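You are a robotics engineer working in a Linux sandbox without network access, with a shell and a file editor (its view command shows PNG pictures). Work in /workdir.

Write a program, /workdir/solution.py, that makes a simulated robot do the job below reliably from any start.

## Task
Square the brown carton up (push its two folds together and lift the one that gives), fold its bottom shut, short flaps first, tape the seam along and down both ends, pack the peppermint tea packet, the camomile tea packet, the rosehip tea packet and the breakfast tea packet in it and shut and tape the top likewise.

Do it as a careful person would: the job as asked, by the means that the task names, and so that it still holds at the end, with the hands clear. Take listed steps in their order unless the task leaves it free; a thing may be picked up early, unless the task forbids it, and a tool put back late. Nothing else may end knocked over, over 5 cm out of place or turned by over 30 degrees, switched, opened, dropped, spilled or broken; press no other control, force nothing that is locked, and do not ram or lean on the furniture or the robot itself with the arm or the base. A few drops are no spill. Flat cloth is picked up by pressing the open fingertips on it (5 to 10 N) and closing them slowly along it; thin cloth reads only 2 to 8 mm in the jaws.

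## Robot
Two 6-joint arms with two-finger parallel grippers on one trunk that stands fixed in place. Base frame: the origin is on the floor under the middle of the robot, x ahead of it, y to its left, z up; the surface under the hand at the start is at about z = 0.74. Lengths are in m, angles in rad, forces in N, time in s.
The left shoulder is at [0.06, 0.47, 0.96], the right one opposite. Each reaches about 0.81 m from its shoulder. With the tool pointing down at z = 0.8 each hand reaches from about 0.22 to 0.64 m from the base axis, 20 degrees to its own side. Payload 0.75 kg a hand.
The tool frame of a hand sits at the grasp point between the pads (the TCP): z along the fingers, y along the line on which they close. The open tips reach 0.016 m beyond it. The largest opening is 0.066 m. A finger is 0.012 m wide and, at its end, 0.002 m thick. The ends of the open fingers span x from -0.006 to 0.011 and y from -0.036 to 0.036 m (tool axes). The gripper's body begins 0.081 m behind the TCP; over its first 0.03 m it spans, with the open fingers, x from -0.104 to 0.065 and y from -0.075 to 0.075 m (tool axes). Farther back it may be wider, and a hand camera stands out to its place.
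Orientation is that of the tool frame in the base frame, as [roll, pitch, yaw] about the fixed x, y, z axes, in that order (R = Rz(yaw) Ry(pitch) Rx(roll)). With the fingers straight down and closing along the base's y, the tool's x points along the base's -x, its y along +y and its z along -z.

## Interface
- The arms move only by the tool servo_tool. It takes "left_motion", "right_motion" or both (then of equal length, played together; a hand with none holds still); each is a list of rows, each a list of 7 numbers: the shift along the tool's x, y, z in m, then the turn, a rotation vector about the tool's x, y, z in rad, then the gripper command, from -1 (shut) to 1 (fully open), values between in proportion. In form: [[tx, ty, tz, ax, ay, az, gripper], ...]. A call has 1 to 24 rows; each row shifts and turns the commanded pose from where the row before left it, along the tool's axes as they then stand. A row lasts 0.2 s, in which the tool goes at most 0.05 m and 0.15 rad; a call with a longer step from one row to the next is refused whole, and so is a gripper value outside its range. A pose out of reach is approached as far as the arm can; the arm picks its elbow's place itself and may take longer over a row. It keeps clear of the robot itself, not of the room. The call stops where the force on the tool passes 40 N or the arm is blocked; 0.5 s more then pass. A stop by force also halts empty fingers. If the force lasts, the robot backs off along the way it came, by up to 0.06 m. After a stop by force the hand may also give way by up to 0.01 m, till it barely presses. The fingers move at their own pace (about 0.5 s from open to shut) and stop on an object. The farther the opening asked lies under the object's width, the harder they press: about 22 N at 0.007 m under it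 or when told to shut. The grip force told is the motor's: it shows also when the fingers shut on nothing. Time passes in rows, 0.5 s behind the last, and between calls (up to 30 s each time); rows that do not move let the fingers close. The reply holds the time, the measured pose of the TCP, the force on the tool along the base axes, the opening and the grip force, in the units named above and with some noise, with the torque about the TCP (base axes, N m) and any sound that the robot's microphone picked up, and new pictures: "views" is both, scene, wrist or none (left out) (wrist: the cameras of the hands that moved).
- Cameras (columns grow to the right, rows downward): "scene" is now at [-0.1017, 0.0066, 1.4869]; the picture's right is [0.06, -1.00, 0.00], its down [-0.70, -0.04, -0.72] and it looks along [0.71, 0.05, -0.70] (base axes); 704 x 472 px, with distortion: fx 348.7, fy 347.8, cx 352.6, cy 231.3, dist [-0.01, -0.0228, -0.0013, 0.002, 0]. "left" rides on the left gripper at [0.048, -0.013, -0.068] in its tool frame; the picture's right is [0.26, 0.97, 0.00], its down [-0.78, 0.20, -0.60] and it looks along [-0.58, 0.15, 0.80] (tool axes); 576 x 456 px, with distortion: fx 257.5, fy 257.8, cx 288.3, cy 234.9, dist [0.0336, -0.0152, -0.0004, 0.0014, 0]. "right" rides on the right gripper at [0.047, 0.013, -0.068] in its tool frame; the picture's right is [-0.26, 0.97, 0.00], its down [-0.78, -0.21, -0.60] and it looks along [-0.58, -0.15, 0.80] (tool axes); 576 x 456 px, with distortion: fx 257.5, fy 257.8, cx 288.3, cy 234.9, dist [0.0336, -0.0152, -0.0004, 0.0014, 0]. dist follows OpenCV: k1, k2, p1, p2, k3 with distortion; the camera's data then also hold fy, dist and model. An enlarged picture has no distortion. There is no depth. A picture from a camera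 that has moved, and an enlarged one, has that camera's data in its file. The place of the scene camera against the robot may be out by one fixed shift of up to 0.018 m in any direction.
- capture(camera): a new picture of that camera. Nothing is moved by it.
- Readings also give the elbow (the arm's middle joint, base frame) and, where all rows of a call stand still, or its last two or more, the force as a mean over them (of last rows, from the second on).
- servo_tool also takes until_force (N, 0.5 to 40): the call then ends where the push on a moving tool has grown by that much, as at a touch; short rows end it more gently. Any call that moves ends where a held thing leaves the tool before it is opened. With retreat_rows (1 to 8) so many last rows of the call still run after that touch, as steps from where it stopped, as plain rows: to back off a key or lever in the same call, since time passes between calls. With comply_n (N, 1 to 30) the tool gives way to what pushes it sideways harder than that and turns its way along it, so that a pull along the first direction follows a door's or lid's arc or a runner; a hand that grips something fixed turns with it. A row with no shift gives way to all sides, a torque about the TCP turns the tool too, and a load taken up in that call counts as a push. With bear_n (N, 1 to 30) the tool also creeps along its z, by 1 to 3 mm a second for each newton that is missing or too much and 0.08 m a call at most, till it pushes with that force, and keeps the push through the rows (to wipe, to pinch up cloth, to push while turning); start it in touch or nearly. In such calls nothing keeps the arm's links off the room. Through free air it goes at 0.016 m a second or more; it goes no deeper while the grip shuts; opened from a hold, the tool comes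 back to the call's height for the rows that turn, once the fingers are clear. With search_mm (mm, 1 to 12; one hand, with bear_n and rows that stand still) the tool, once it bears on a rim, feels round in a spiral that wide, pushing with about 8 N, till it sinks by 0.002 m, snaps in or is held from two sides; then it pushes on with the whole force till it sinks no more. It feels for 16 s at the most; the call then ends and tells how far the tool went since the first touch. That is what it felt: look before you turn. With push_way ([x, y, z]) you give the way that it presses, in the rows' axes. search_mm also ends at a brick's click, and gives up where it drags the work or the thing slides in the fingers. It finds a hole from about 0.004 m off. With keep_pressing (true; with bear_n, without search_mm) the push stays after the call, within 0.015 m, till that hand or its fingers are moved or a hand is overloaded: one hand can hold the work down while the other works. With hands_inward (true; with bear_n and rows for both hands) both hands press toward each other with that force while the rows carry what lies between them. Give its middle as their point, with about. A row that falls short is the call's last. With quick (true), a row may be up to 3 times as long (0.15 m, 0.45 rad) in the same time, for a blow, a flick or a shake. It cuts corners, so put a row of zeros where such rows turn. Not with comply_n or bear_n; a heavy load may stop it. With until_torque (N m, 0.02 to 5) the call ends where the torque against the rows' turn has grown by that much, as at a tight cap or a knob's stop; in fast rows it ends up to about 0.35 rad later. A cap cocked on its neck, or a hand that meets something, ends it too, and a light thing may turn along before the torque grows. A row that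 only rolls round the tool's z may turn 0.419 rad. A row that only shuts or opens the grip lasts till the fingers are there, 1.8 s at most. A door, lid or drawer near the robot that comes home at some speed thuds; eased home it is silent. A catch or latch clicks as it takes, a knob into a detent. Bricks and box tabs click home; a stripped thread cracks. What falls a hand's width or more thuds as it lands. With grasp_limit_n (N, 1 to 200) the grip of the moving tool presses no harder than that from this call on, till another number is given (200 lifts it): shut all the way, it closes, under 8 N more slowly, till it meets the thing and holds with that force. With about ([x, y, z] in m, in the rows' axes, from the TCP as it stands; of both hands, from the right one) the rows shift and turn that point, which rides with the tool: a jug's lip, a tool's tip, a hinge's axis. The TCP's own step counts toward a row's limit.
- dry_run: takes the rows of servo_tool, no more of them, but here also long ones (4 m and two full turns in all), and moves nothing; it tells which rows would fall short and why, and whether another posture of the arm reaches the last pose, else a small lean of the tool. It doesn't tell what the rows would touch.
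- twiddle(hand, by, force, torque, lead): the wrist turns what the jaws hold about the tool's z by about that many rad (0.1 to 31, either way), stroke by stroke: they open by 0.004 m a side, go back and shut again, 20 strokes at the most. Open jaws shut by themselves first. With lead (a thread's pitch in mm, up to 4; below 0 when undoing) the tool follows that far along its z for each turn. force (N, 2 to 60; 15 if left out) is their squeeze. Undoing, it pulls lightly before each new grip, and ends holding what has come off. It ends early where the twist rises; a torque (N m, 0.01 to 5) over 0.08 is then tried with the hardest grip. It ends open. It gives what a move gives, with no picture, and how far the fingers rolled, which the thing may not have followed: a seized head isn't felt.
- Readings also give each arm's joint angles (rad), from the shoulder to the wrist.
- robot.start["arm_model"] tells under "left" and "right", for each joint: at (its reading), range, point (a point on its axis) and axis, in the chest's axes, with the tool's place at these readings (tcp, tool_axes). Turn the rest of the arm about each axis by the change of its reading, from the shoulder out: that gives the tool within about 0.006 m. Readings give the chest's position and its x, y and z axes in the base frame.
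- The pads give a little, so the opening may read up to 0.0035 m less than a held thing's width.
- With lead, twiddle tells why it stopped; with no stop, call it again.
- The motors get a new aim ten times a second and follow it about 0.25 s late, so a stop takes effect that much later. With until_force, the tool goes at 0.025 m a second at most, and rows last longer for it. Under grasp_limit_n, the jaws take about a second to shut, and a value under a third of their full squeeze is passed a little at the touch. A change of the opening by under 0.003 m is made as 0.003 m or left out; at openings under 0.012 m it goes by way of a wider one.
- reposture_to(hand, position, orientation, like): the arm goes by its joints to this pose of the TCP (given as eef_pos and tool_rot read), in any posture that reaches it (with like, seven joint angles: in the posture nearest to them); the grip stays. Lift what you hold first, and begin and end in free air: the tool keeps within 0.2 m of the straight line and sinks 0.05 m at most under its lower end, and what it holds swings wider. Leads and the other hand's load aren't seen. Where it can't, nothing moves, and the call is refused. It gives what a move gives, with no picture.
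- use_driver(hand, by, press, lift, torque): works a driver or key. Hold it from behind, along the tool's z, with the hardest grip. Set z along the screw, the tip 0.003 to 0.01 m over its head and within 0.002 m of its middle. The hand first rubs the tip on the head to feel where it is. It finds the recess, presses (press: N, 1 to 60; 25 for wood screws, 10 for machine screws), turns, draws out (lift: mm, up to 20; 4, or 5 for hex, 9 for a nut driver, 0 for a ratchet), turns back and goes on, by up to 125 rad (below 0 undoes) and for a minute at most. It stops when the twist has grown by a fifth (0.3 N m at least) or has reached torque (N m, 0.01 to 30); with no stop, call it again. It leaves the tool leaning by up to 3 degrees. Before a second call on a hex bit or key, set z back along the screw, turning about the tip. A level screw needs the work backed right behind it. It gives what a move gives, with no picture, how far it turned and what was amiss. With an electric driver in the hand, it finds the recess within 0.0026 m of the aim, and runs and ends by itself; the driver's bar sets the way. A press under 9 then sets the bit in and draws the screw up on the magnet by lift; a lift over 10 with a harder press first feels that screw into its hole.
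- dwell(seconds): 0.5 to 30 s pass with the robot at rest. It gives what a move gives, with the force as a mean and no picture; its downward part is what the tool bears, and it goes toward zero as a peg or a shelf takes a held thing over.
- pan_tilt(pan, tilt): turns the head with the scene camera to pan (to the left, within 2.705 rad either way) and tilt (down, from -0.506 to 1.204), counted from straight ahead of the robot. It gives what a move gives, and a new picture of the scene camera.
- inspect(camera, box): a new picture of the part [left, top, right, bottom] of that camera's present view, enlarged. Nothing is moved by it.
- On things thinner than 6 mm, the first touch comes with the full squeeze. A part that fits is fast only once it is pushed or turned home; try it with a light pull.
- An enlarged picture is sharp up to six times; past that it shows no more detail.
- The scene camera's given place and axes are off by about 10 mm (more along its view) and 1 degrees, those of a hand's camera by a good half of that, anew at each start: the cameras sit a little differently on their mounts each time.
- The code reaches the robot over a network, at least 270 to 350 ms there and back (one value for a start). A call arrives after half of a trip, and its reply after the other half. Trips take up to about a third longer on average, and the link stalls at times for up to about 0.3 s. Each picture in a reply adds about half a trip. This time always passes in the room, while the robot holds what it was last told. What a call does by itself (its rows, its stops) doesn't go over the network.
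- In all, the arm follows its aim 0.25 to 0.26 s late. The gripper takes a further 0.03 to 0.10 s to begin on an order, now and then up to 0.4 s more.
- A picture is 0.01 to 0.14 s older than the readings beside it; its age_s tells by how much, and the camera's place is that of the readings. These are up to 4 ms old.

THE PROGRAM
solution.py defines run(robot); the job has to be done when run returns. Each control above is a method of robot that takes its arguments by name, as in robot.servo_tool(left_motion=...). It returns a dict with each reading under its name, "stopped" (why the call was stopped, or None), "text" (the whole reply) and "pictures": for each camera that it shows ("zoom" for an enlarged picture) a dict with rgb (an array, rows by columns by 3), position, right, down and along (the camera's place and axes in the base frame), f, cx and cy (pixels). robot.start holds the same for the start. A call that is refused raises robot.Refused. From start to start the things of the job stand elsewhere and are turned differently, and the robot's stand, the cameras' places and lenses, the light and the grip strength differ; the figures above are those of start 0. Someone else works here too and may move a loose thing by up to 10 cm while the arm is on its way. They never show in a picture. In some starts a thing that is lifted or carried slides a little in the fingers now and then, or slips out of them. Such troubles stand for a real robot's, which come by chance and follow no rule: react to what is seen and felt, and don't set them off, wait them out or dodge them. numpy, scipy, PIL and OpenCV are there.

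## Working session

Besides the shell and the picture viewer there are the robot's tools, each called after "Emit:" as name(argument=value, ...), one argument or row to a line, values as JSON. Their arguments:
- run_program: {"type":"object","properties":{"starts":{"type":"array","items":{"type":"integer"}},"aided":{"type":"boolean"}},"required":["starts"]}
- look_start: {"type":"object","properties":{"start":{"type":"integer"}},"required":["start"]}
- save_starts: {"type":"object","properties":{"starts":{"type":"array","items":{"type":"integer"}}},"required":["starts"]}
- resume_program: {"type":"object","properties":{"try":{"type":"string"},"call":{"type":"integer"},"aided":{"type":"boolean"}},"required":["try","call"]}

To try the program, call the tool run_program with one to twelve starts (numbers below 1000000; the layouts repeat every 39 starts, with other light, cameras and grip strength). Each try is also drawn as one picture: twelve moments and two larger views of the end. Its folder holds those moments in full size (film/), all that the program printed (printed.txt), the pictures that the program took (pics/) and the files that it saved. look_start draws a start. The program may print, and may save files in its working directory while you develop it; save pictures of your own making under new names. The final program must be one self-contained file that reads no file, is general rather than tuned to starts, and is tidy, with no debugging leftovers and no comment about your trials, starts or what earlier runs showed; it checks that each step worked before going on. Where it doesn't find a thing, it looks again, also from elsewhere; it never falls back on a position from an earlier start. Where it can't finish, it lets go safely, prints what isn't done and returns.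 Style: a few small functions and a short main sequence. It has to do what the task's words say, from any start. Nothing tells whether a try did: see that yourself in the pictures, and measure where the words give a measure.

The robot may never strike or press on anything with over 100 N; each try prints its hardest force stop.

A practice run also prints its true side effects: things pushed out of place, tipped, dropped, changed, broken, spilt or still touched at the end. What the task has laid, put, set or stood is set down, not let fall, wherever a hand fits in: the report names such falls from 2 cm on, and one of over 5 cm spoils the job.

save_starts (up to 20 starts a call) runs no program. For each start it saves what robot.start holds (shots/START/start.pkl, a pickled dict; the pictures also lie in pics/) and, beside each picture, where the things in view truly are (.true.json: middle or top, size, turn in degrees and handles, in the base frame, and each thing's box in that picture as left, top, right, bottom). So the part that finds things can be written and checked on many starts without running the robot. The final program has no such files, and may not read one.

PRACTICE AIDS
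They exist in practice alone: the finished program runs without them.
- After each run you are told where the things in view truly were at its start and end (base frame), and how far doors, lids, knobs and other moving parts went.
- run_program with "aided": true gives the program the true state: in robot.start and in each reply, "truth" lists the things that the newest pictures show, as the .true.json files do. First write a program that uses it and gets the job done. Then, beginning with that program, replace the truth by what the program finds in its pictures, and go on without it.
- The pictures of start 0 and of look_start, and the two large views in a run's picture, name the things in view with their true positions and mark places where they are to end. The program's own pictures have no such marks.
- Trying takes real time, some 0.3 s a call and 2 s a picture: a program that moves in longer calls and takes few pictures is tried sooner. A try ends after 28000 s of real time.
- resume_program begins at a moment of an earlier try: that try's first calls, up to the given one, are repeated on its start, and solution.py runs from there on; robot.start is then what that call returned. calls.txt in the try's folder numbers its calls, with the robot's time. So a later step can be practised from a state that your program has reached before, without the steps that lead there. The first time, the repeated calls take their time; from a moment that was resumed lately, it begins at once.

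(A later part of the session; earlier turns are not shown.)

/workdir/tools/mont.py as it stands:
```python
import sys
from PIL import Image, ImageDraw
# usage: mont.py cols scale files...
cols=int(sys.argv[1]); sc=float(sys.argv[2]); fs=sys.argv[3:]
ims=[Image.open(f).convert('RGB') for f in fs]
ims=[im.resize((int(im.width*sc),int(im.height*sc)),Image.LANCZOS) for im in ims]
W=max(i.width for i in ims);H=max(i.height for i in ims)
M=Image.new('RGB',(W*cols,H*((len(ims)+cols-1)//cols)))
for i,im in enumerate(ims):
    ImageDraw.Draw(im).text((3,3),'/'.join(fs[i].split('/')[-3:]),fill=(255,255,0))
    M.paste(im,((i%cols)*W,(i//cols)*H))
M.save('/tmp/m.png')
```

Emit:
run_program(
  starts=[170,171,172,173,174,175,176,177,178,179,180,181],
  aided=false,
)

```text
start 170: the program ran to its end; ended at 1119 s after 412 calls; force stops 0; side effects: none; picture: runs/086_start170/film.png
truly, at the start (base frame, m): brown carton middle [0.414, -0.104, 0.742], turned -74.0 degrees; peppermint tea packet middle [0.327, 0.077, 0.759], turned 38.0 degrees; brown carton inside top [0.373, -0.115, 0.818], turned -74.0 degrees; camomile tea packet middle [0.347, 0.291, 0.759], turned -89.0 degrees; rosehip tea packet middle [0.514, 0.193, 0.759], turned 173.0 degrees; breakfast tea packet middle [0.447, 0.294, 0.759], turned -120.0 degrees; brown carton left bottom flap middle [0.325, -0.092, 0.748], turned to 0.0 degrees (shut 90.0, open 0.0); brown carton left wall middle [0.404, -0.07, 0.748], turned to 2.0 degrees (shut 90.0, open 0.0); brown carton front bottom flap middle [0.33, -0.127, 0.742], turned to 0.0 degrees (shut 90.0, open 0.0); brown carton left top flap middle [0.483, -0.048, 0.748], turned to 0.0 degrees (shut 90.0, open 0.0); brown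 carton front top flap middle [0.497, -0.08, 0.742], turned to 0.0 degrees (shut 90.0, open 0.0); brown carton back bottom flap middle [0.371, -0.272, 0.751], turned to 0.0 degrees (shut 90.0, open 0.0); brown carton back wall middle [0.454, -0.248, 0.751], turned to 178.0 degrees (shut 90.0, open 0.0); brown carton back top flap middle [0.537, -0.225, 0.751], turned to 0.0 degrees (shut 90.0, open 0.0)
truly, at the end (base frame, m): brown carton middle [0.417, -0.055, 0.79], turned -33.0 degrees; peppermint tea packet middle [0.438, -0.183, 0.766], turned 55.0 degrees; camomile tea packet middle [0.297, -0.089, 0.766], turned -120.0 degrees; rosehip tea packet middle [0.345, -0.116, 0.766], turned -120.0 degrees; breakfast tea packet middle [0.388, -0.146, 0.765], turned -120.0 degrees
truly, parts that move: brown carton left bottom flap turns from 90 (shut) to 0 (open) degrees: 0 at the start, 0 to 103.7 on the way, 89.7 at the end; brown carton left wall turns from 90 (shut) to 0 (open) degrees: 2 at the start, 2 to 135 on the way, 87.5 at the end; brown carton front bottom flap turns from 90 (shut) to 0 (open) degrees: 0 at the start, -1.5 to 90.7 on the way, 90 at the end; brown carton left top flap turns from 90 (shut) to 0 (open) degrees: 0 at the start, 0 to 90 on the way, 89.7 at the end; brown carton front top flap turns from 90 (shut) to 0 (open) degrees: 0 at the start, -0.6 to 90.3 on the way, 89.6 at the end; brown carton back bottom flap turns from 90 (shut) to 0 (open) degrees: 0 at the start, -1.5 to 90.3 on the way, 90 at the end; brown carton back wall turns from 90 (shut) to 0 (open) degrees: 178 at the start, 45 to 178 on the way, 92.5 at the end; brown carton back top flap turns from 90 (shut) to 0 (open) degrees: 0 at the start, 0 to 90.3 on the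 way, 90 at the end
pack: the camomile tea has been moved
The carton is packed and taped.

start 171: the program ran to its end; ended at 1217 s after 475 calls; force stops 0; side effects: none; picture: runs/086_start171/film.png
truly, at the start (base frame, m): brown carton middle [0.345, -0.204, 0.742], turned -91.0 degrees; peppermint tea packet middle [0.286, 0.254, 0.759], turned -119.0 degrees; brown carton inside top [0.303, -0.203, 0.818], turned -91.0 degrees; camomile tea packet middle [0.251, 0.095, 0.759], turned -64.0 degrees; rosehip tea packet middle [0.376, 0.044, 0.759], turned 96.0 degrees; breakfast tea packet middle [0.397, 0.17, 0.759], turned 123.0 degrees; brown carton left wall middle [0.346, -0.169, 0.748], turned to 2.0 degrees (shut 90.0, open 0.0); brown carton left bottom flap middle [0.264, -0.167, 0.748], turned to 0.0 degrees (shut 90.0, open 0.0); brown carton front bottom flap middle [0.259, -0.202, 0.742], turned to 0.0 degrees (shut 90.0, open 0.0); brown carton left top flap middle [0.429, -0.17, 0.748], turned to 0.0 degrees (shut 90.0, open 0.0); brown carton front top flap middle [0.432, -0.206, 0.742], turned to 0.0 degrees (shut 90.0, open 0.0); brown carton back wall middle [0.342, -0.354, 0.751], turned to 178.0 degrees (shut 90.0, open 0.0); brown carton back bottom flap middle [0.256, -0.352, 0.751], turned to 0.0 degrees (shut 90.0, open 0.0); brown carton back top flap middle [0.428, -0.355, 0.751], turned to 0.0 degrees (shut 90.0, open 0.0); leaflet middle [0.643, -0.142, 0.873], turned -82.0 degrees
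truly, at the end (base frame, m): brown carton middle [0.42, -0.053, 0.79], turned -35.0 degrees; peppermint tea packet middle [0.435, -0.184, 0.766], turned -127.0 degrees; camomile tea packet middle [0.298, -0.085, 0.766], turned 58.0 degrees; rosehip tea packet middle [0.34, -0.119, 0.766], turned 56.0 degrees; breakfast tea packet middle [0.385, -0.145, 0.765], turned -125.0 degrees; red tape gun middle [0.394, -0.545, 0.769], turned 1.0 degrees
truly, parts that move: brown carton left wall turns from 90 (shut) to 0 (open) degrees: 2 at the start, 2 to 135 on the way, 87.5 at the end; brown carton left bottom flap turns from 90 (shut) to 0 (open) degrees: 0 at the start, 0 to 102.7 on the way, 89.7 at the end; brown carton front bottom flap turns from 90 (shut) to 0 (open) degrees: 0 at the start, -1.5 to 90.6 on the way, 89.8 at the end; brown carton left top flap turns from 90 (shut) to 0 (open) degrees: 0 at the start, 0 to 93.6 on the way, 89.7 at the end; brown carton front top flap turns from 90 (shut) to 0 (open) degrees: 0 at the start, -0.5 to 90.4 on the way, 89.7 at the end; brown carton back wall turns from 90 (shut) to 0 (open) degrees: 178 at the start, 45 to 178 on the way, 92.5 at the end; brown carton back bottom flap turns from 90 (shut) to 0 (open) degrees: 0 at the start, -1.5 to 90.3 on the way, 89.8 at the end; brown carton back top flap turns from 90 (shut) to 0 (open) degrees: 0 at the start, 0 to 90.3 on the way, 90 at the end
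begin strip: a move was stopped: stopped in row 5 (right hand): the held thing left the tool; the commanded pose is now the measured one
The carton is packed and taped.

start 172: the program ran to its end; ended at 1988 s after 820 calls; force stops 0; side effects: none; picture: runs/086_start172/film.png
truly, at the start (base frame, m): brown carton middle [0.343, -0.053, 0.742], turned -74.0 degrees; peppermint tea packet middle [0.341, 0.193, 0.759], turned 104.0 degrees; brown carton inside top [0.302, -0.065, 0.818], turned -74.0 degrees; camomile tea packet middle [0.273, 0.33, 0.759], turned 9.0 degrees; rosehip tea packet middle [0.509, 0.073, 0.759], turned -30.0 degrees; breakfast tea packet middle [0.475, 0.303, 0.759], turned 97.0 degrees; brown carton left wall middle [0.333, -0.019, 0.748], turned to 2.0 degrees (shut 90.0, open 0.0); brown carton left top flap middle [0.412, 0.004, 0.748], turned to 0.0 degrees (shut 90.0, open 0.0); brown carton front top flap middle [0.425, -0.028, 0.742], turned to 0.0 degrees (shut 90.0, open 0.0); brown carton left bottom flap middle [0.254, -0.043, 0.748], turned to 0.0 degrees (shut 90.0, open 0.0); brown carton front bottom flap middle [0.26, -0.077, 0.742], turned to 0.0 degrees (shut 90.0, open 0.0); brown carton back wall middle [0.385, -0.197, 0.751], turned to 178.0 degrees (shut 90.0, open 0.0); brown carton back top flap middle [0.468, -0.172, 0.751], turned to 0.0 degrees (shut 90.0, open 0.0); brown carton back bottom flap middle [0.302, -0.221, 0.751], turned to 0.0 degrees (shut 90.0, open 0.0); leaflet middle [0.71, -0.028, 0.873], turned -88.0 degrees
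truly, at the end (base frame, m): brown carton middle [0.416, -0.033, 0.864], turned 139.0 degrees; peppermint tea packet middle [0.285, 0.232, 0.759], turned -89.0 degrees; camomile tea packet middle [0.273, 0.33, 0.759], turned 9.0 degrees; rosehip tea packet middle [0.375, 0.31, 0.759], turned 90.0 degrees; breakfast tea packet middle [0.475, 0.303, 0.759], turned 97.0 degrees; brown carton back bottom flap middle [0.335, -0.127, 0.936], turned to 51.9 degrees (shut 90.0, open 0.0)
truly, parts that move: brown carton left wall turns from 90 (shut) to 0 (open) degrees: 2 at the start, 2 to 135 on the way, 89.7 at the end; brown carton left top flap turns from 90 (shut) to 0 (open) degrees: 0 at the start, 0 to 0.5 on the way, 0.2 at the end; brown carton front top flap turns from 90 (shut) to 0 (open) degrees: 0 at the start, -1 to 2 on the way, -0.6 at the end; brown carton left bottom flap turns from 90 (shut) to 0 (open) degrees: 0 at the start, 0 to 104.5 on the way, 87.3 at the end; brown carton front bottom flap turns from 90 (shut) to 0 (open) degrees: 0 at the start, -1.5 to 90.7 on the way, 52.1 at the end; brown carton back wall turns from 90 (shut) to 0 (open) degrees: 178 at the start, 45 to 178 on the way, 90.3 at the end; brown carton back top flap turns from 90 (shut) to 0 (open) degrees: 0 at the start, -0.7 to 2.9 on the way, 0.5 at the end; brown carton back bottom flap turns from 90 (shut) to 0 (open) degrees: 0 at the start, -1.5 to 90.3 on the way, 51.9 at the end
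begin strip: a move was stopped: stopped in row 7 (right hand): the held thing left the tool; the commanded pose is now the measured one
begin strip: the tape gun is nowhere to be seen
begin strip: the tape gun is nowhere to be seen
begin strip: the tape gun is nowhere to be seen
begin strip: the tape gun is nowhere to be seen
begin strip: the tape gun is nowhere to be seen
seal: the tape gun is nowhere to be seen
begin strip: the tape gun is nowhere to be seen
begin strip: the tape gun is nowhere to be seen
begin strip: the tape gun is nowhere to be seen
begin strip: the tape gun is nowhere to be seen
begin strip: the tape gun is nowhere to be seen
begin strip: the tape gun is nowhere to be seen
seal: the tape gun is nowhere to be seen
begin strip: the tape gun is nowhere to be seen
begin strip: the tape gun is nowhere to be seen
begin strip: the tape gun is nowhere to be seen
begin strip: the tape gun is nowhere to be seen
begin strip: the tape gun is nowhere to be seen
begin strip: the tape gun is nowhere to be seen
seal: the tape gun is nowhere to be seen
begin strip: the tape gun is nowhere to be seen
begin strip: the tape gun is nowhere to be seen
begin strip: the tape gun is nowhere to be seen
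begin strip: the tape gun is nowhere to be seen
begin strip: the tape gun is nowhere to be seen
begin strip: the tape gun is nowhere to be seen
seal: the tape gun is nowhere to be seen
begin strip: the tape gun is nowhere to be seen
begin strip: the tape gun is nowhere to be seen
begin strip: the tape gun is nowhere to be seen
begin strip: the tape gun is nowhere to be seen
begin strip: the tape gun is nowhere to be seen
begin strip: the tape gun is nowhere to be seen
seal: the tape gun is nowhere to be seen
begin strip: the tape gun is nowhere to be seen
begin strip: the tape gun is nowhere to be seen
begin strip: the tape gun is nowhere to be seen
begin strip: the tape gun is nowhere to be seen
begin strip: the tape gun is nowhere to be seen
begin strip: the tape gun is nowhere to be seen
seal: the tape gun is nowhere to be seen
Not done: shut and tape the bottom; pack the tea; shut and tape the top; put the tape gun back (the tape gun is nowhere to be seen).

start 173: the program ran to its end; ended at 1178 s after 450 calls; force stops 0; side effects: none; picture: runs/086_start173/film.png
truly, at the start (base frame, m): brown carton middle [0.43, -0.204, 0.742], turned -82.0 degrees; peppermint tea packet middle [0.262, -0.028, 0.759], turned -108.0 degrees; brown carton inside top [0.388, -0.21, 0.818], turned -82.0 degrees; camomile tea packet middle [0.321, 0.104, 0.759], turned 34.0 degrees; rosehip tea packet middle [0.36, 0.216, 0.759], turned -65.0 degrees; breakfast tea packet middle [0.461, 0.057, 0.759], turned -98.0 degrees; brown carton left bottom flap middle [0.343, -0.181, 0.748], turned to 0.0 degrees (shut 90.0, open 0.0); brown carton front bottom flap middle [0.345, -0.216, 0.742], turned to 0.0 degrees (shut 90.0, open 0.0); brown carton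 left wall middle [0.425, -0.169, 0.748], turned to 2.0 degrees (shut 90.0, open 0.0); brown carton back bottom flap middle [0.366, -0.364, 0.751], turned to 0.0 degrees (shut 90.0, open 0.0); brown carton left top flap middle [0.507, -0.157, 0.748], turned to 0.0 degrees (shut 90.0, open 0.0); brown carton back wall middle [0.452, -0.352, 0.751], turned to 178.0 degrees (shut 90.0, open 0.0); brown carton front top flap middle [0.515, -0.191, 0.742], turned to 0.0 degrees (shut 90.0, open 0.0); brown carton back top flap middle [0.537, -0.339, 0.751], turned to 0.0 degrees (shut 90.0, open 0.0); leaflet middle [0.687, -0.124, 0.873], turned -75.0 degrees; red tape gun middle [0.44, -0.546, 0.769], turned 27.0 degrees
truly, at the end (base frame, m): brown carton middle [0.418, -0.053, 0.79], turned -33.0 degrees; peppermint tea packet middle [0.439, -0.182, 0.766], turned 56.0 degrees; camomile tea packet middle [0.297, -0.091, 0.766], turned -120.0 degrees; rosehip tea packet middle [0.342, -0.119, 0.766], turned 59.0 degrees; breakfast tea packet middle [0.385, -0.148, 0.765], turned -121.0 degrees; red tape gun middle [0.45, -0.534, 0.769], turned 27.0 degrees
truly, parts that move: brown carton left bottom flap turns from 90 (shut) to 0 (open) degrees: 0 at the start, 0 to 103.4 on the way, 89.7 at the end; brown carton front bottom flap turns from 90 (shut) to 0 (open) degrees: 0 at the start, -1.5 to 90.7 on the way, 90 at the end; brown carton left wall turns from 90 (shut) to 0 (open) degrees: 2 at the start, 2 to 135 on the way, 87.5 at the end; brown carton back bottom flap turns from 90 (shut) to 0 (open) degrees: 0 at the start, -1.5 to 90.3 on the way, 90 at the end; brown carton left top flap turns from 90 (shut) to 0 (open) degrees: 0 at the start, 0 to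 91.8 on the way, 89.9 at the end; brown carton back wall turns from 90 (shut) to 0 (open) degrees: 178 at the start, 45 to 178 on the way, 92.5 at the end; brown carton front top flap turns from 90 (shut) to 0 (open) degrees: 0 at the start, -0.5 to 90.3 on the way, 90.2 at the end; brown carton back top flap turns from 90 (shut) to 0 (open) degrees: 0 at the start, 0 to 90.3 on the way, 90.1 at the end
The carton is packed and taped.

start 174: the program ran to its end; ended at 1138 s after 421 calls; force stops 0; side effects: none; picture: runs/086_start174/film.png
truly, at the start (base frame, m): brown carton middle [0.443, -0.196, 0.742], turned -93.0 degrees; peppermint tea packet middle [0.391, 0.05, 0.759], turned 37.0 degrees; brown carton inside top [0.401, -0.194, 0.818], turned -93.0 degrees; camomile tea packet middle [0.324, 0.218, 0.759], turned -65.0 degrees; rosehip tea packet middle [0.562, -0.04, 0.759], turned 39.0 degrees; breakfast tea packet middle [0.446, 0.151, 0.759], turned -159.0 degrees; brown carton left bottom flap middle [0.363, -0.157, 0.748], turned to 0.0 degrees (shut 90.0, open 0.0); brown carton front bottom flap middle [0.357, -0.192, 0.742], turned to 0.0 degrees (shut 90.0, open 0.0); brown carton left wall middle [0.445, -0.161, 0.748], turned to 2.0 degrees (shut 90.0, open 0.0); brown carton back bottom flap middle [0.349, -0.341, 0.751], turned to 0.0 degrees (shut 90.0, open 0.0); brown carton back wall middle [0.435, -0.346, 0.751], turned to 178.0 degrees (shut 90.0, open 0.0); brown carton left top flap middle [0.527, -0.166, 0.748], turned to 0.0 degrees (shut 90.0, open 0.0); brown carton front top flap middle [0.529, -0.201, 0.742], turned to 0.0 degrees (shut 90.0, open 0.0); brown carton back top flap middle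 [0.521, -0.351, 0.751], turned to 0.0 degrees (shut 90.0, open 0.0); leaflet middle [0.733, -0.203, 0.873], turned -91.0 degrees
truly, at the end (base frame, m): brown carton middle [0.415, -0.056, 0.79], turned -33.0 degrees; peppermint tea packet middle [0.435, -0.184, 0.766], turned -125.0 degrees; camomile tea packet middle [0.297, -0.087, 0.766], turned -119.0 degrees; rosehip tea packet middle [0.341, -0.116, 0.766], turned 59.0 degrees; breakfast tea packet middle [0.378, -0.156, 0.765], turned 55.0 degrees; red tape gun middle [0.516, -0.604, 0.769], turned 4.0 degrees
truly, parts that move: brown carton left bottom flap turns from 90 (shut) to 0 (open) degrees: 0 at the start, 0 to 101.9 on the way, 89.7 at the end; brown carton front bottom flap turns from 90 (shut) to 0 (open) degrees: 0 at the start, -1.5 to 90.6 on the way, 90 at the end; brown carton left wall turns from 90 (shut) to 0 (open) degrees: 2 at the start, 2 to 135 on the way, 87.5 at the end; brown carton back bottom flap turns from 90 (shut) to 0 (open) degrees: 0 at the start, -1.5 to 90.3 on the way, 90 at the end; brown carton back wall turns from 90 (shut) to 0 (open) degrees: 178 at the start, 45 to 178 on the way, 92.5 at the end; brown carton left top flap turns from 90 (shut) to 0 (open) degrees: 0 at the start, 0 to 90.4 on the way, 89.9 at the end; brown carton front top flap turns from 90 (shut) to 0 (open) degrees: 0 at the start, -0.7 to 90.3 on the way, 90.2 at the end; brown carton back top flap turns from 90 (shut) to 0 (open) degrees: 0 at the start, -0.2 to 90.3 on the way, 90.1 at the end
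The carton is packed and taped.

start 175: the program ran to its end; ended at 1167 s after 447 calls; force stops 0; side effects: none; picture: runs/086_start175/film.png
truly, at the start (base frame, m): brown carton middle [0.375, -0.027, 0.742], turned -75.0 degrees; peppermint tea packet middle [0.282, 0.209, 0.759], turned 27.0 degrees; brown carton inside top [0.334, -0.038, 0.818], turned -75.0 degrees; camomile tea packet middle [0.33, 0.301, 0.759], turned 176.0 degrees; rosehip tea packet middle [0.454, 0.17, 0.759], turned 129.0 degrees; breakfast tea packet middle [0.463, 0.282, 0.759], turned 7.0 degrees; brown carton left wall middle [0.366, 0.007, 0.748], turned to 2.0 degrees (shut 90.0, open 0.0); brown carton left bottom flap middle [0.286, -0.015, 0.748], turned to 0.0 degrees (shut 90.0, open 0.0); brown carton front bottom flap middle [0.292, -0.05, 0.742], turned to 0.0 degrees (shut 90.0, open 0.0); brown carton left top flap middle [0.446, 0.028, 0.748], turned to 0.0 degrees (shut 90.0, open 0.0); brown carton back wall middle [0.414, -0.172, 0.751], turned to 178.0 degrees (shut 90.0, open 0.0); brown carton front top flap middle [0.458, -0.005, 0.742], turned to 0.0 degrees (shut 90.0, open 0.0); brown carton back bottom flap middle [0.33, -0.194, 0.751], turned to 0.0 degrees (shut 90.0, open 0.0); brown carton back top flap middle [0.497, -0.15, 0.751], turned to 0.0 degrees (shut 90.0, open 0.0); red tape gun middle [0.485, -0.356, 0.769], turned 16.0 degrees
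truly, at the end (base frame, m): brown carton middle [0.417, -0.056, 0.79], turned -33.0 degrees; peppermint tea packet middle [0.435, -0.185, 0.766], turned -126.0 degrees; camomile tea packet middle [0.297, -0.09, 0.766], turned 59.0 degrees; rosehip tea packet middle [0.342, -0.118, 0.766], turned -123.0 degrees; breakfast tea packet middle [0.384, -0.149, 0.765], turned -124.0 degrees; red tape gun middle [0.491, -0.343, 0.769], turned 27.0 degrees
truly, parts that move: brown carton left wall turns from 90 (shut) to 0 (open) degrees: 2 at the start, 2 to 135 on the way, 87.5 at the end; brown carton left bottom flap turns from 90 (shut) to 0 (open) degrees: 0 at the start, 0 to 102.9 on the way, 89.7 at the end; brown carton front bottom flap turns from 90 (shut) to 0 (open) degrees: 0 at the start, -1.5 to 90.6 on the way, 90 at the end; brown carton left top flap turns from 90 (shut) to 0 (open) degrees: 0 at the start, 0 to 92.6 on the way, 89.8 at the end; brown carton back wall turns from 90 (shut) to 0 (open) degrees: 178 at the start, 45 to 178 on the way, 92.5 at the end; brown carton front top flap turns from 90 (shut) to 0 (open) degrees: 0 at the start, -1.2 to 90.4 on the way, 90.2 at the end; brown carton back bottom flap turns from 90 (shut) to 0 (open) degrees: 0 at the start, -1.5 to 90.3 on the way, 90 at the end; brown carton back top flap turns from 90 (shut) to 0 (open) degrees: 0 at the start, 0 to 90.3 on the way, 90.1 at the end
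The carton is packed and taped.

start 176: the program ran to its end; ended at 1209 s after 457 calls; force stops 0; side effects: none; picture: runs/086_start176/film.png
truly, at the start (base frame, m): brown carton middle [0.446, -0.071, 0.742], turned -97.0 degrees; peppermint tea packet middle [0.297, 0.142, 0.759], turned 135.0 degrees; brown carton inside top [0.404, -0.067, 0.818], turned -97.0 degrees; camomile tea packet middle [0.329, 0.266, 0.759], turned -98.0 degrees; rosehip tea packet middle [0.414, 0.108, 0.759], turned -150.0 degrees; breakfast tea packet middle [0.384, 0.384, 0.759], turned 49.0 degrees; brown carton left bottom flap middle [0.368, -0.027, 0.748], turned to 0.0 degrees (shut 90.0, open 0.0); brown carton front bottom flap middle [0.36, -0.061, 0.742], turned to 0.0 degrees (shut 90.0, open 0.0); brown carton back bottom flap middle [0.343, -0.21, 0.751], turned to 0.0 degrees (shut 90.0, open 0.0); brown carton left wall middle [0.45, -0.037, 0.748], turned to 2.0 degrees (shut 90.0, open 0.0); brown carton back wall middle [0.428, -0.22, 0.751], turned to 178.0 degrees (shut 90.0, open 0.0); brown carton left top flap middle [0.532, -0.046, 0.748], turned to 0.0 degrees (shut 90.0, open 0.0); brown carton front top flap middle [0.531, -0.081, 0.742], turned to 0.0 degrees (shut 90.0, open 0.0); brown carton back top flap middle [0.514, -0.23, 0.751], turned to 0.0 degrees (shut 90.0, open 0.0)
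truly, at the end (base frame, m): brown carton middle [0.419, -0.056, 0.79], turned -35.0 degrees; peppermint tea packet middle [0.438, -0.182, 0.766], turned -126.0 degrees; camomile tea packet middle [0.299, -0.086, 0.766], turned -121.0 degrees; rosehip tea packet middle [0.345, -0.114, 0.765], turned 57.0 degrees; breakfast tea packet middle [0.391, -0.143, 0.765], turned 54.0 degrees; red tape gun middle [0.409, -0.431, 0.769], turned -17.0 degrees
truly, parts that move: brown carton left bottom flap turns from 90 (shut) to 0 (open) degrees: 0 at the start, 0 to 103 on the way, 89.7 at the end; brown carton front bottom flap turns from 90 (shut) to 0 (open) degrees: 0 at the start, -1.5 to 90.6 on the way, 90 at the end; brown carton back bottom flap turns from 90 (shut) to 0 (open) degrees: 0 at the start, -1.5 to 90.3 on the way, 90 at the end; brown carton left wall turns from 90 (shut) to 0 (open) degrees: 2 at the start, 2 to 135 on the way, 87.5 at the end; brown carton back wall turns from 90 (shut) to 0 (open) degrees: 178 at the start, 45 to 178 on the way, 92.5 at the end; brown carton left top flap turns from 90 (shut) to 0 (open) degrees: 0 at the start, 0 to 90 on the way, 89.9 at the end; brown carton front top flap turns from 90 (shut) to 0 (open) degrees: 0 at the start, -1.1 to 90.3 on the way, 90.2 at the end; brown carton back top flap turns from 90 (shut) to 0 (open) degrees: 0 at the start, -0.3 to 90.3 on the way, 90.1 at the end
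lay ready: the rosehip tea has been moved
The carton is packed and taped.

start 177: the program ran to its end; ended at 1150 s after 438 calls; force stops 0; side effects: none; picture: runs/086_start177/film.png
truly, at the start (base frame, m): brown carton middle [0.421, -0.065, 0.742], turned -90.0 degrees; peppermint tea packet middle [0.513, 0.145, 0.759], turned 112.0 degrees; brown carton inside top [0.379, -0.066, 0.818], turned -90.0 degrees; camomile tea packet middle [0.391, 0.203, 0.759], turned 142.0 degrees; rosehip tea packet middle [0.612, 0.119, 0.759], turned -65.0 degrees; breakfast tea packet middle [0.517, 0.277, 0.759], turned -174.0 degrees; brown carton left bottom flap middle [0.338, -0.031, 0.748], turned to 0.0 degrees (shut 90.0, open 0.0); brown carton front bottom flap middle [0.335, -0.066, 0.742], turned to 0.0 degrees (shut 90.0, open 0.0); brown carton left wall middle [0.421, -0.03, 0.748], turned to 2.0 degrees (shut 90.0, open 0.0); brown carton back bottom flap middle [0.336, -0.216, 0.751], turned to 0.0 degrees (shut 90.0, open 0.0); brown carton left top flap middle [0.503, -0.029, 0.748], turned to 0.0 degrees (shut 90.0, open 0.0); brown carton back wall middle [0.422, -0.215, 0.751], turned to 178.0 degrees (shut 90.0, open 0.0); brown carton front top flap middle [0.507, -0.064, 0.742], turned to 0.0 degrees (shut 90.0, open 0.0); brown carton back top flap middle [0.509, -0.214, 0.751], turned to 0.0 degrees (shut 90.0, open 0.0)
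truly, at the end (base frame, m): brown carton middle [0.416, -0.047, 0.79], turned -31.0 degrees; peppermint tea packet middle [0.441, -0.174, 0.766], turned -122.0 degrees; camomile tea packet middle [0.298, -0.083, 0.766], turned -119.0 degrees; rosehip tea packet middle [0.342, -0.113, 0.766], turned -120.0 degrees; breakfast tea packet middle [0.388, -0.141, 0.765], turned -122.0 degrees; red tape gun middle [0.548, -0.472, 0.769], turned -14.0 degrees
truly, parts that move: brown carton left bottom flap turns from 90 (shut) to 0 (open) degrees: 0 at the start, 0 to 101.2 on the way, 89.7 at the end; brown carton front bottom flap turns from 90 (shut) to 0 (open) degrees: 0 at the start, -1.5 to 90.5 on the way, 90 at the end; brown carton left wall turns from 90 (shut) to 0 (open) degrees: 2 at the start, 2 to 135 on the way, 87.5 at the end; brown carton back bottom flap turns from 90 (shut) to 0 (open) degrees: 0 at the start, -1.5 to 90.3 on the way, 90 at the end; brown carton left top flap turns from 90 (shut) to 0 (open) degrees: 0 at the start, 0 to 92 on the way, 89.9 at the end; brown carton back wall turns from 90 (shut) to 0 (open) degrees: 178 at the start, 45 to 178 on the way, 92.5 at the end; brown carton front top flap turns from 90 (shut) to 0 (open) degrees: 0 at the start, -1.2 to 90.3 on the way, 90.2 at the end; brown carton back top flap turns from 90 (shut) to 0 (open) degrees: 0 at the start, 0 to 90.3 on the way, 90.1 at the end
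The carton is packed and taped.

start 178: the program ran to its end; ended at 1187 s after 447 calls; force stops 0; side effects: none; picture: runs/086_start178/film.png
truly, at the start (base frame, m): brown carton middle [0.261, -0.098, 0.742], turned -90.0 degrees; peppermint tea packet middle [0.249, 0.084, 0.759], turned 2.0 degrees; brown carton inside top [0.219, -0.098, 0.818], turned -90.0 degrees; camomile tea packet middle [0.251, 0.255, 0.759], turned 141.0 degrees; rosehip tea packet middle [0.437, 0.133, 0.759], turned 136.0 degrees; breakfast tea packet middle [0.418, 0.271, 0.759], turned 152.0 degrees; brown carton left top flap middle [0.343, -0.062, 0.748], turned to 0.0 degrees (shut 90.0, open 0.0); brown carton front top flap middle [0.347, -0.098, 0.742], turned to 0.0 degrees (shut 90.0, open 0.0); brown carton left wall middle [0.261, -0.063, 0.748], turned to 2.0 degrees (shut 90.0, open 0.0); brown carton back top flap middle [0.348, -0.247, 0.751], turned to 0.0 degrees (shut 90.0, open 0.0); brown carton back wall middle [0.261, -0.248, 0.751], turned to 178.0 degrees (shut 90.0, open 0.0); leaflet middle [0.655, -0.117, 0.873], turned -88.0 degrees
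truly, at the end (base frame, m): brown carton middle [0.42, -0.053, 0.79], turned -34.0 degrees; peppermint tea packet middle [0.437, -0.181, 0.766], turned 53.0 degrees; camomile tea packet middle [0.297, -0.087, 0.766], turned 58.0 degrees; rosehip tea packet middle [0.345, -0.113, 0.766], turned -124.0 degrees; breakfast tea packet middle [0.385, -0.146, 0.765], turned 55.0 degrees; red tape gun middle [0.333, -0.577, 0.769], turned 15.0 degrees
truly, parts that move: brown carton left top flap turns from 90 (shut) to 0 (open) degrees: 0 at the start, 0 to 93.7 on the way, 89.9 at the end; brown carton front top flap turns from 90 (shut) to 0 (open) degrees: 0 at the start, -0.8 to 90.4 on the way, 90.2 at the end; brown carton left wall turns from 90 (shut) to 0 (open) degrees: 2 at the start, 2 to 135 on the way, 87.6 at the end; brown carton back top flap turns from 90 (shut) to 0 (open) degrees: 0 at the start, 0 to 90.3 on the way, 90.1 at the end; brown carton back wall turns from 90 (shut) to 0 (open) degrees: 178 at the start, 45 to 178 on the way, 92.4 at the end; brown carton back bottom flap turns from 90 (shut) to 0 (open) degrees: 0 at the start, -1.5 to 90.3 on the way, 90 at the end; brown carton left bottom flap turns from 90 (shut) to 0 (open) degrees: 0 at the start, 0 to 101.9 on the way, 89.7 at the end; brown carton front bottom flap turns from 90 (shut) to 0 (open) degrees: 0 at the start, -1.5 to 90.6 on the way, 90 at the end
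lay ready: the peppermint tea has been moved
The carton is packed and taped.

start 179: the program ran to its end; ended at 1184 s after 448 calls; force stops 0; side effects: none; picture: runs/086_start179/film.png
truly, at the start (base frame, m): brown carton middle [0.38, -0.156, 0.742], turned -88.0 degrees; peppermint tea packet middle [0.597, -0.042, 0.759], turned -92.0 degrees; brown carton inside top [0.338, -0.158, 0.818], turned -88.0 degrees; camomile tea packet middle [0.344, 0.179, 0.759], turned -56.0 degrees; rosehip tea packet middle [0.45, 0.041, 0.759], turned 117.0 degrees; breakfast tea packet middle [0.572, 0.087, 0.759], turned 170.0 degrees; brown carton back wall middle [0.385, -0.306, 0.751], turned to 178.0 degrees (shut 90.0, open 0.0); brown carton back top flap middle [0.471, -0.304, 0.751], turned to 0.0 degrees (shut 90.0, open 0.0); brown carton back bottom flap middle [0.298, -0.309, 0.751], turned to 0.0 degrees (shut 90.0, open 0.0); brown carton front top flap middle [0.466, -0.154, 0.742], turned to 0.0 degrees (shut 90.0, open 0.0); brown carton left wall middle [0.379, -0.121, 0.748], turned to 2.0 degrees (shut 90.0, open 0.0); brown carton left top flap middle [0.462, -0.119, 0.748], turned to 0.0 degrees (shut 90.0, open 0.0); brown carton front bottom flap middle [0.294, -0.159, 0.742], turned to 0.0 degrees (shut 90.0, open 0.0); brown carton left bottom flap middle [0.297, -0.124, 0.748], turned to 0.0 degrees (shut 90.0, open 0.0); red tape gun middle [0.546, -0.519, 0.769], turned 22.0 degrees; leaflet middle [0.784, -0.074, 0.873], turned -95.0 degrees
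truly, at the end (base frame, m): brown carton middle [0.425, -0.057, 0.79], turned -32.0 degrees; peppermint tea packet middle [0.446, -0.186, 0.766], turned -124.0 degrees; camomile tea packet middle [0.306, -0.093, 0.766], turned 61.0 degrees; rosehip tea packet middle [0.353, -0.121, 0.766], turned -120.0 degrees; breakfast tea packet middle [0.398, -0.148, 0.765], turned 57.0 degrees; red tape gun middle [0.55, -0.517, 0.769], turned 23.0 degrees
truly, parts that move: brown carton back wall turns from 90 (shut) to 0 (open) degrees: 178 at the start, 45 to 178 on the way, 92.5 at the end; brown carton back top flap turns from 90 (shut) to 0 (open) degrees: 0 at the start, -0.2 to 90.3 on the way, 90 at the end; brown carton back bottom flap turns from 90 (shut) to 0 (open) degrees: 0 at the start, -1.5 to 90.3 on the way, 90 at the end; brown carton front top flap turns from 90 (shut) to 0 (open) degrees: 0 at the start, -0.7 to 90.3 on the way, 89.3 at the end; brown carton left wall turns from 90 (shut) to 0 (open) degrees: 2 at the start, 2 to 135 on the way, 87.5 at the end; brown carton left top flap turns from 90 (shut) to 0 (open) degrees: 0 at the start, 0 to 91.8 on the way, 89.7 at the end; brown carton front bottom flap turns from 90 (shut) to 0 (open) degrees: 0 at the start, -1.5 to 90.7 on the way, 90 at the end; brown carton left bottom flap turns from 90 (shut) to 0 (open) degrees: 0 at the start, 0 to 103.7 on the way, 89.7 at the end
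The carton is packed and taped.

start 180: the program ran to its end; ended at 1105 s after 406 calls; force stops 0; side effects: none; picture: runs/086_start180/film.png
truly, at the start (base frame, m): brown carton middle [0.375, -0.105, 0.742], turned -81.0 degrees; peppermint tea packet middle [0.321, 0.065, 0.759], turned 10.0 degrees; brown carton inside top [0.334, -0.111, 0.818], turned -81.0 degrees; camomile tea packet middle [0.247, 0.194, 0.759], turned -108.0 degrees; rosehip tea packet middle [0.345, 0.249, 0.759], turned 168.0 degrees; breakfast tea packet middle [0.481, 0.099, 0.759], turned 175.0 degrees; brown carton left wall middle [0.37, -0.07, 0.748], turned to 2.0 degrees (shut 90.0, open 0.0); brown carton left bottom flap middle [0.289, -0.082, 0.748], turned to 0.0 degrees (shut 90.0, open 0.0); brown carton front bottom flap middle [0.29, -0.118, 0.742], turned to 0.0 degrees (shut 90.0, open 0.0); brown carton left top flap middle [0.452, -0.057, 0.748], turned to 0.0 degrees (shut 90.0, open 0.0); brown carton front top flap middle [0.461, -0.092, 0.742], turned to 0.0 degrees (shut 90.0, open 0.0); brown carton back wall middle [0.398, -0.253, 0.751], turned to 178.0 degrees (shut 90.0, open 0.0); brown carton back bottom flap middle [0.313, -0.266, 0.751], turned to 0.0 degrees (shut 90.0, open 0.0); brown carton back top flap middle [0.483, -0.24, 0.751], turned to 0.0 degrees (shut 90.0, open 0.0); leaflet middle [0.68, -0.131, 0.873], turned -79.0 degrees
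truly, at the end (base frame, m): brown carton middle [0.415, -0.049, 0.79], turned -32.0 degrees; peppermint tea packet middle [0.436, -0.179, 0.766], turned 56.0 degrees; camomile tea packet middle [0.297, -0.083, 0.766], turned 61.0 degrees; rosehip tea packet middle [0.346, -0.104, 0.766], turned -122.0 degrees; breakfast tea packet middle [0.384, -0.141, 0.765], turned 57.0 degrees; red tape gun middle [0.492, -0.563, 0.769], turned 28.0 degrees
truly, parts that move: brown carton left wall turns from 90 (shut) to 0 (open) degrees: 2 at the start, 2 to 135 on the way, 87.5 at the end; brown carton left bottom flap turns from 90 (shut) to 0 (open) degrees: 0 at the start, 0 to 103.6 on the way, 89.7 at the end; brown carton front bottom flap turns from 90 (shut) to 0 (open) degrees: 0 at the start, -1.5 to 90.6 on the way, 90 at the end; brown carton left top flap turns from 90 (shut) to 0 (open) degrees: 0 at the start, 0 to 94.4 on the way, 89.9 at the end; brown carton front top flap turns from 90 (shut) to 0 (open) degrees: 0 at the start, -0.7 to 90.4 on the way, 90.2 at the end; brown carton back wall turns from 90 (shut) to 0 (open) degrees: 178 at the start, 45 to 178 on the way, 92.5 at the end; brown carton back bottom flap turns from 90 (shut) to 0 (open) degrees: 0 at the start, -1.5 to 90.3 on the way, 90 at the end; brown carton back top flap turns from 90 (shut) to 0 (open) degrees: 0 at the start, 0 to 90.3 on the way, 90.1 at the end
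The carton is packed and taped.

start 181: the program ran to its end; ended at 1155 s after 426 calls; force stops 0; side effects: none; picture: runs/086_start181/film.png
truly, at the start (base frame, m): peppermint tea packet middle [0.377, 0.203, 0.759], turned -103.0 degrees; brown carton inside top [0.461, -0.165, 0.818], turned -121.0 degrees; camomile tea packet middle [0.273, 0.065, 0.759], turned 63.0 degrees; rosehip tea packet middle [0.548, 0.022, 0.759], turned -132.0 degrees; breakfast tea packet middle [0.546, 0.187, 0.759], turned -12.0 degrees; brown carton back bottom flap middle [0.347, -0.271, 0.751], turned to 0.0 degrees (shut 90.0, open 0.0); brown carton front bottom flap middle [0.423, -0.142, 0.742], turned to 0.0 degrees (shut 90.0, open 0.0); brown carton left bottom flap middle [0.444, -0.114, 0.748], turned to 0.0 degrees (shut 90.0, open 0.0); brown carton right bottom flap middle [0.332, -0.304, 0.744], turned to -0.0 degrees (shut 90.0, open 0.0); brown carton back wall middle [0.421, -0.315, 0.751], turned to 178.0 degrees (shut 90.0, open 0.0); brown carton left wall middle [0.515, -0.156, 0.748], turned to 2.0 degrees (shut 90.0, open 0.0); brown carton back top flap middle [0.496, -0.359, 0.751], turned to 0.0 degrees (shut 90.0, open 0.0); brown carton front top flap middle [0.572, -0.23, 0.742], turned to 0.0 degrees (shut 90.0, open 0.0); brown carton left top flap middle [0.586, -0.198, 0.748], turned to 0.0 degrees (shut 90.0, open 0.0); leaflet middle [0.777, -0.129, 0.873], turned -89.0 degrees; red tape gun middle [0.483, -0.544, 0.769], turned 9.0 degrees
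truly, at the end (base frame, m): brown carton middle [0.418, -0.053, 0.79], turned -33.0 degrees; peppermint tea packet middle [0.433, -0.188, 0.766], turned 54.0 degrees; camomile tea packet middle [0.298, -0.087, 0.766], turned -120.0 degrees; rosehip tea packet middle [0.344, -0.115, 0.766], turned -121.0 degrees; breakfast tea packet middle [0.389, -0.145, 0.765], turned 56.0 degrees; red tape gun middle [0.49, -0.537, 0.769], turned 8.0 degrees
truly, parts that move: brown carton back bottom flap turns from 90 (shut) to 0 (open) degrees: 0 at the start, -1.5 to 90.3 on the way, 90 at the end; brown carton front bottom flap turns from 90 (shut) to 0 (open) degrees: 0 at the start, -1.5 to 90.7 on the way, 90 at the end; brown carton left bottom flap turns from 90 (shut) to 0 (open) degrees: 0 at the start, 0 to 103.8 on the way, 89.7 at the end; brown carton right bottom flap turns from 90 (shut) to 0 (open) degrees: -0 at the start, -0 to 94.9 on the way, 89.7 at the end; brown carton back wall turns from 90 (shut) to 0 (open) degrees: 178 at the start, 45 to 178 on the way, 92.5 at the end; brown carton left wall turns from 90 (shut) to 0 (open) degrees: 2 at the start, 2 to 135 on the way, 87.5 at the end; brown carton back top flap turns from 90 (shut) to 0 (open) degrees: 0 at the start, -0.3 to 90.3 on the way, 90 at the end; brown carton front top flap turns from 90 (shut) to 0 (open) degrees: 0 at the start, -0.3 to 90.4 on the way, 89.7 at the end
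The carton is packed and taped.
```

```bash
cd /workdir; grep -n "held thing" runs/086_start172/calls.txt | head; sed -n 150,215p runs/086_start172/calls.txt | cut -c1-170; ls runs/086_start172/pics | sed -n 40,110p | tr '\n' ' '; cat tools/pic.py
```

```text
150 418.1 s inspect
151 421.1 s inspect
152 426.5 s servo_tool
153 426.9 s inspect
154 428.9 s servo_tool
155 429.3 s inspect
156 431.1 s servo_tool
157 431.5 s inspect
158 433.0 s servo_tool
159 434.6 s servo_tool
160 436.0 s servo_tool
161 437.7 s servo_tool
162 439.5 s servo_tool
163 442.1 s servo_tool
164 442.5 s inspect
165 451.1 s servo_tool
166 454.1 s servo_tool
167 454.4 s inspect
168 456.5 s servo_tool
169 456.8 s inspect
170 458.7 s servo_tool
171 459.1 s inspect
172 460.5 s servo_tool
173 462.2 s servo_tool
174 464.2 s servo_tool
175 469.9 s servo_tool
176 473.7 s servo_tool
177 474.0 s inspect
178 475.1 s inspect
179 478.2 s servo_tool
180 479.4 s servo_tool
181 480.6 s servo_tool
182 482.7 s servo_tool
183 486.4 s servo_tool
184 487.4 s reposture_to
185 488.9 s servo_tool
186 489.3 s inspect
187 491.9 s inspect
188 493.4 s pan_tilt
189 497.7 s pan_tilt
190 499.8 s pan_tilt
191 501.6 s pan_tilt
192 509.7 s servo_tool
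193 510.0 s capture
194 513.4 s servo_tool
195 514.7 s servo_tool
196 516.0 s servo_tool
197 517.0 s reposture_to
198 518.0 s servo_tool
199 518.4 s inspect
200 521.8 s inspect
201 523.3 s pan_tilt
202 527.5 s pan_tilt
203 529.6 s pan_tilt
204 531.4 s pan_tilt
205 539.1 s servo_tool
206 539.4 s capture
207 542.8 s servo_tool
208 544.1 s servo_tool
209 545.3 s servo_tool
210 546.4 s reposture_to
211 547.4 s servo_tool
212 547.8 s inspect
213 550.0 s inspect
214 551.5 s pan_tilt
215 555.7 s pan_tilt
022_right.png 023_left.json 023_left.png 023_right.json 023_right.png 025_left.json 025_left.png 025_right.json 025_right.png 026_left.json 026_left.png 026_right.json 026_right.png 030_scene.json 030_scene.png 031_scene.json 031_scene.png 032_zoom.json 032_zoom.png 033_scene.json 033_scene.png 034_zoom.json 034_zoom.png 035_scene.json 035_scene.png 036_zoom.json 036_zoom.png 037_scene.json 037_scene.png 038_zoom.json 038_zoom.png 039_scene.json 039_scene.png 040_zoom.json 040_zoom.png 041_scene.json 041_scene.png 042_zoom.json 042_zoom.png 045_zoom.json 045_zoom.png 047_zoom.json 047_zoom.png 049_zoom.json 049_zoom.png 061_zoom.json 061_zoom.png 064_zoom.json 064_zoom.png 066_zoom.json 066_zoom.png 068_zoom.json 068_zoom.png 080_zoom.json 080_zoom.png 082_zoom.json 082_zoom.png 087_zoom.json 087_zoom.png 088_zoom.json 088_zoom.png 089_zoom.json 089_zoom.png 090_zoom.json 090_zoom.png 092_zoom.json 092_zoom.png 093_zoom.json 093_zoom.png 099_zoom.json 099_zoom.png #!/usr/bin/env python3
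# pic.py cols scale run_start:call ...  -> /tmp/m.png  (picture taken by that call)
import sys,glob,subprocess,re
out=[]
for a in sys.argv[3:]:
    r,c=a.split(':'); r='/workdir/runs/'+r.replace('_','_start'); L=[l for l in open(r+'/calls.txt') if re.match(r'\s*\d+',l)]
    kind='zoom' if 'inspect' in L[int(c)-1] else 'scene' if 'pan_tilt' in L[int(c)-1] else 'hand'
    key={'zoom':'inspect','scene':'pan_tilt','hand':'capture'}[kind]; later=sum(key in l for l in L[int(c):])
    F=sorted((f for f in glob.glob(r+'/pics/*.png') if (kind in f if kind!='hand' else 'left' in f or 'right' in f)),key=lambda f:int(f.split('/')[-1].split('_')[0]))
    out.append(F[-1-later])
print(*[f.split('/')[-1] for f in out]); subprocess.run(['python3','/workdir/tools/mont.py',*sys.argv[1:3],*out])
```

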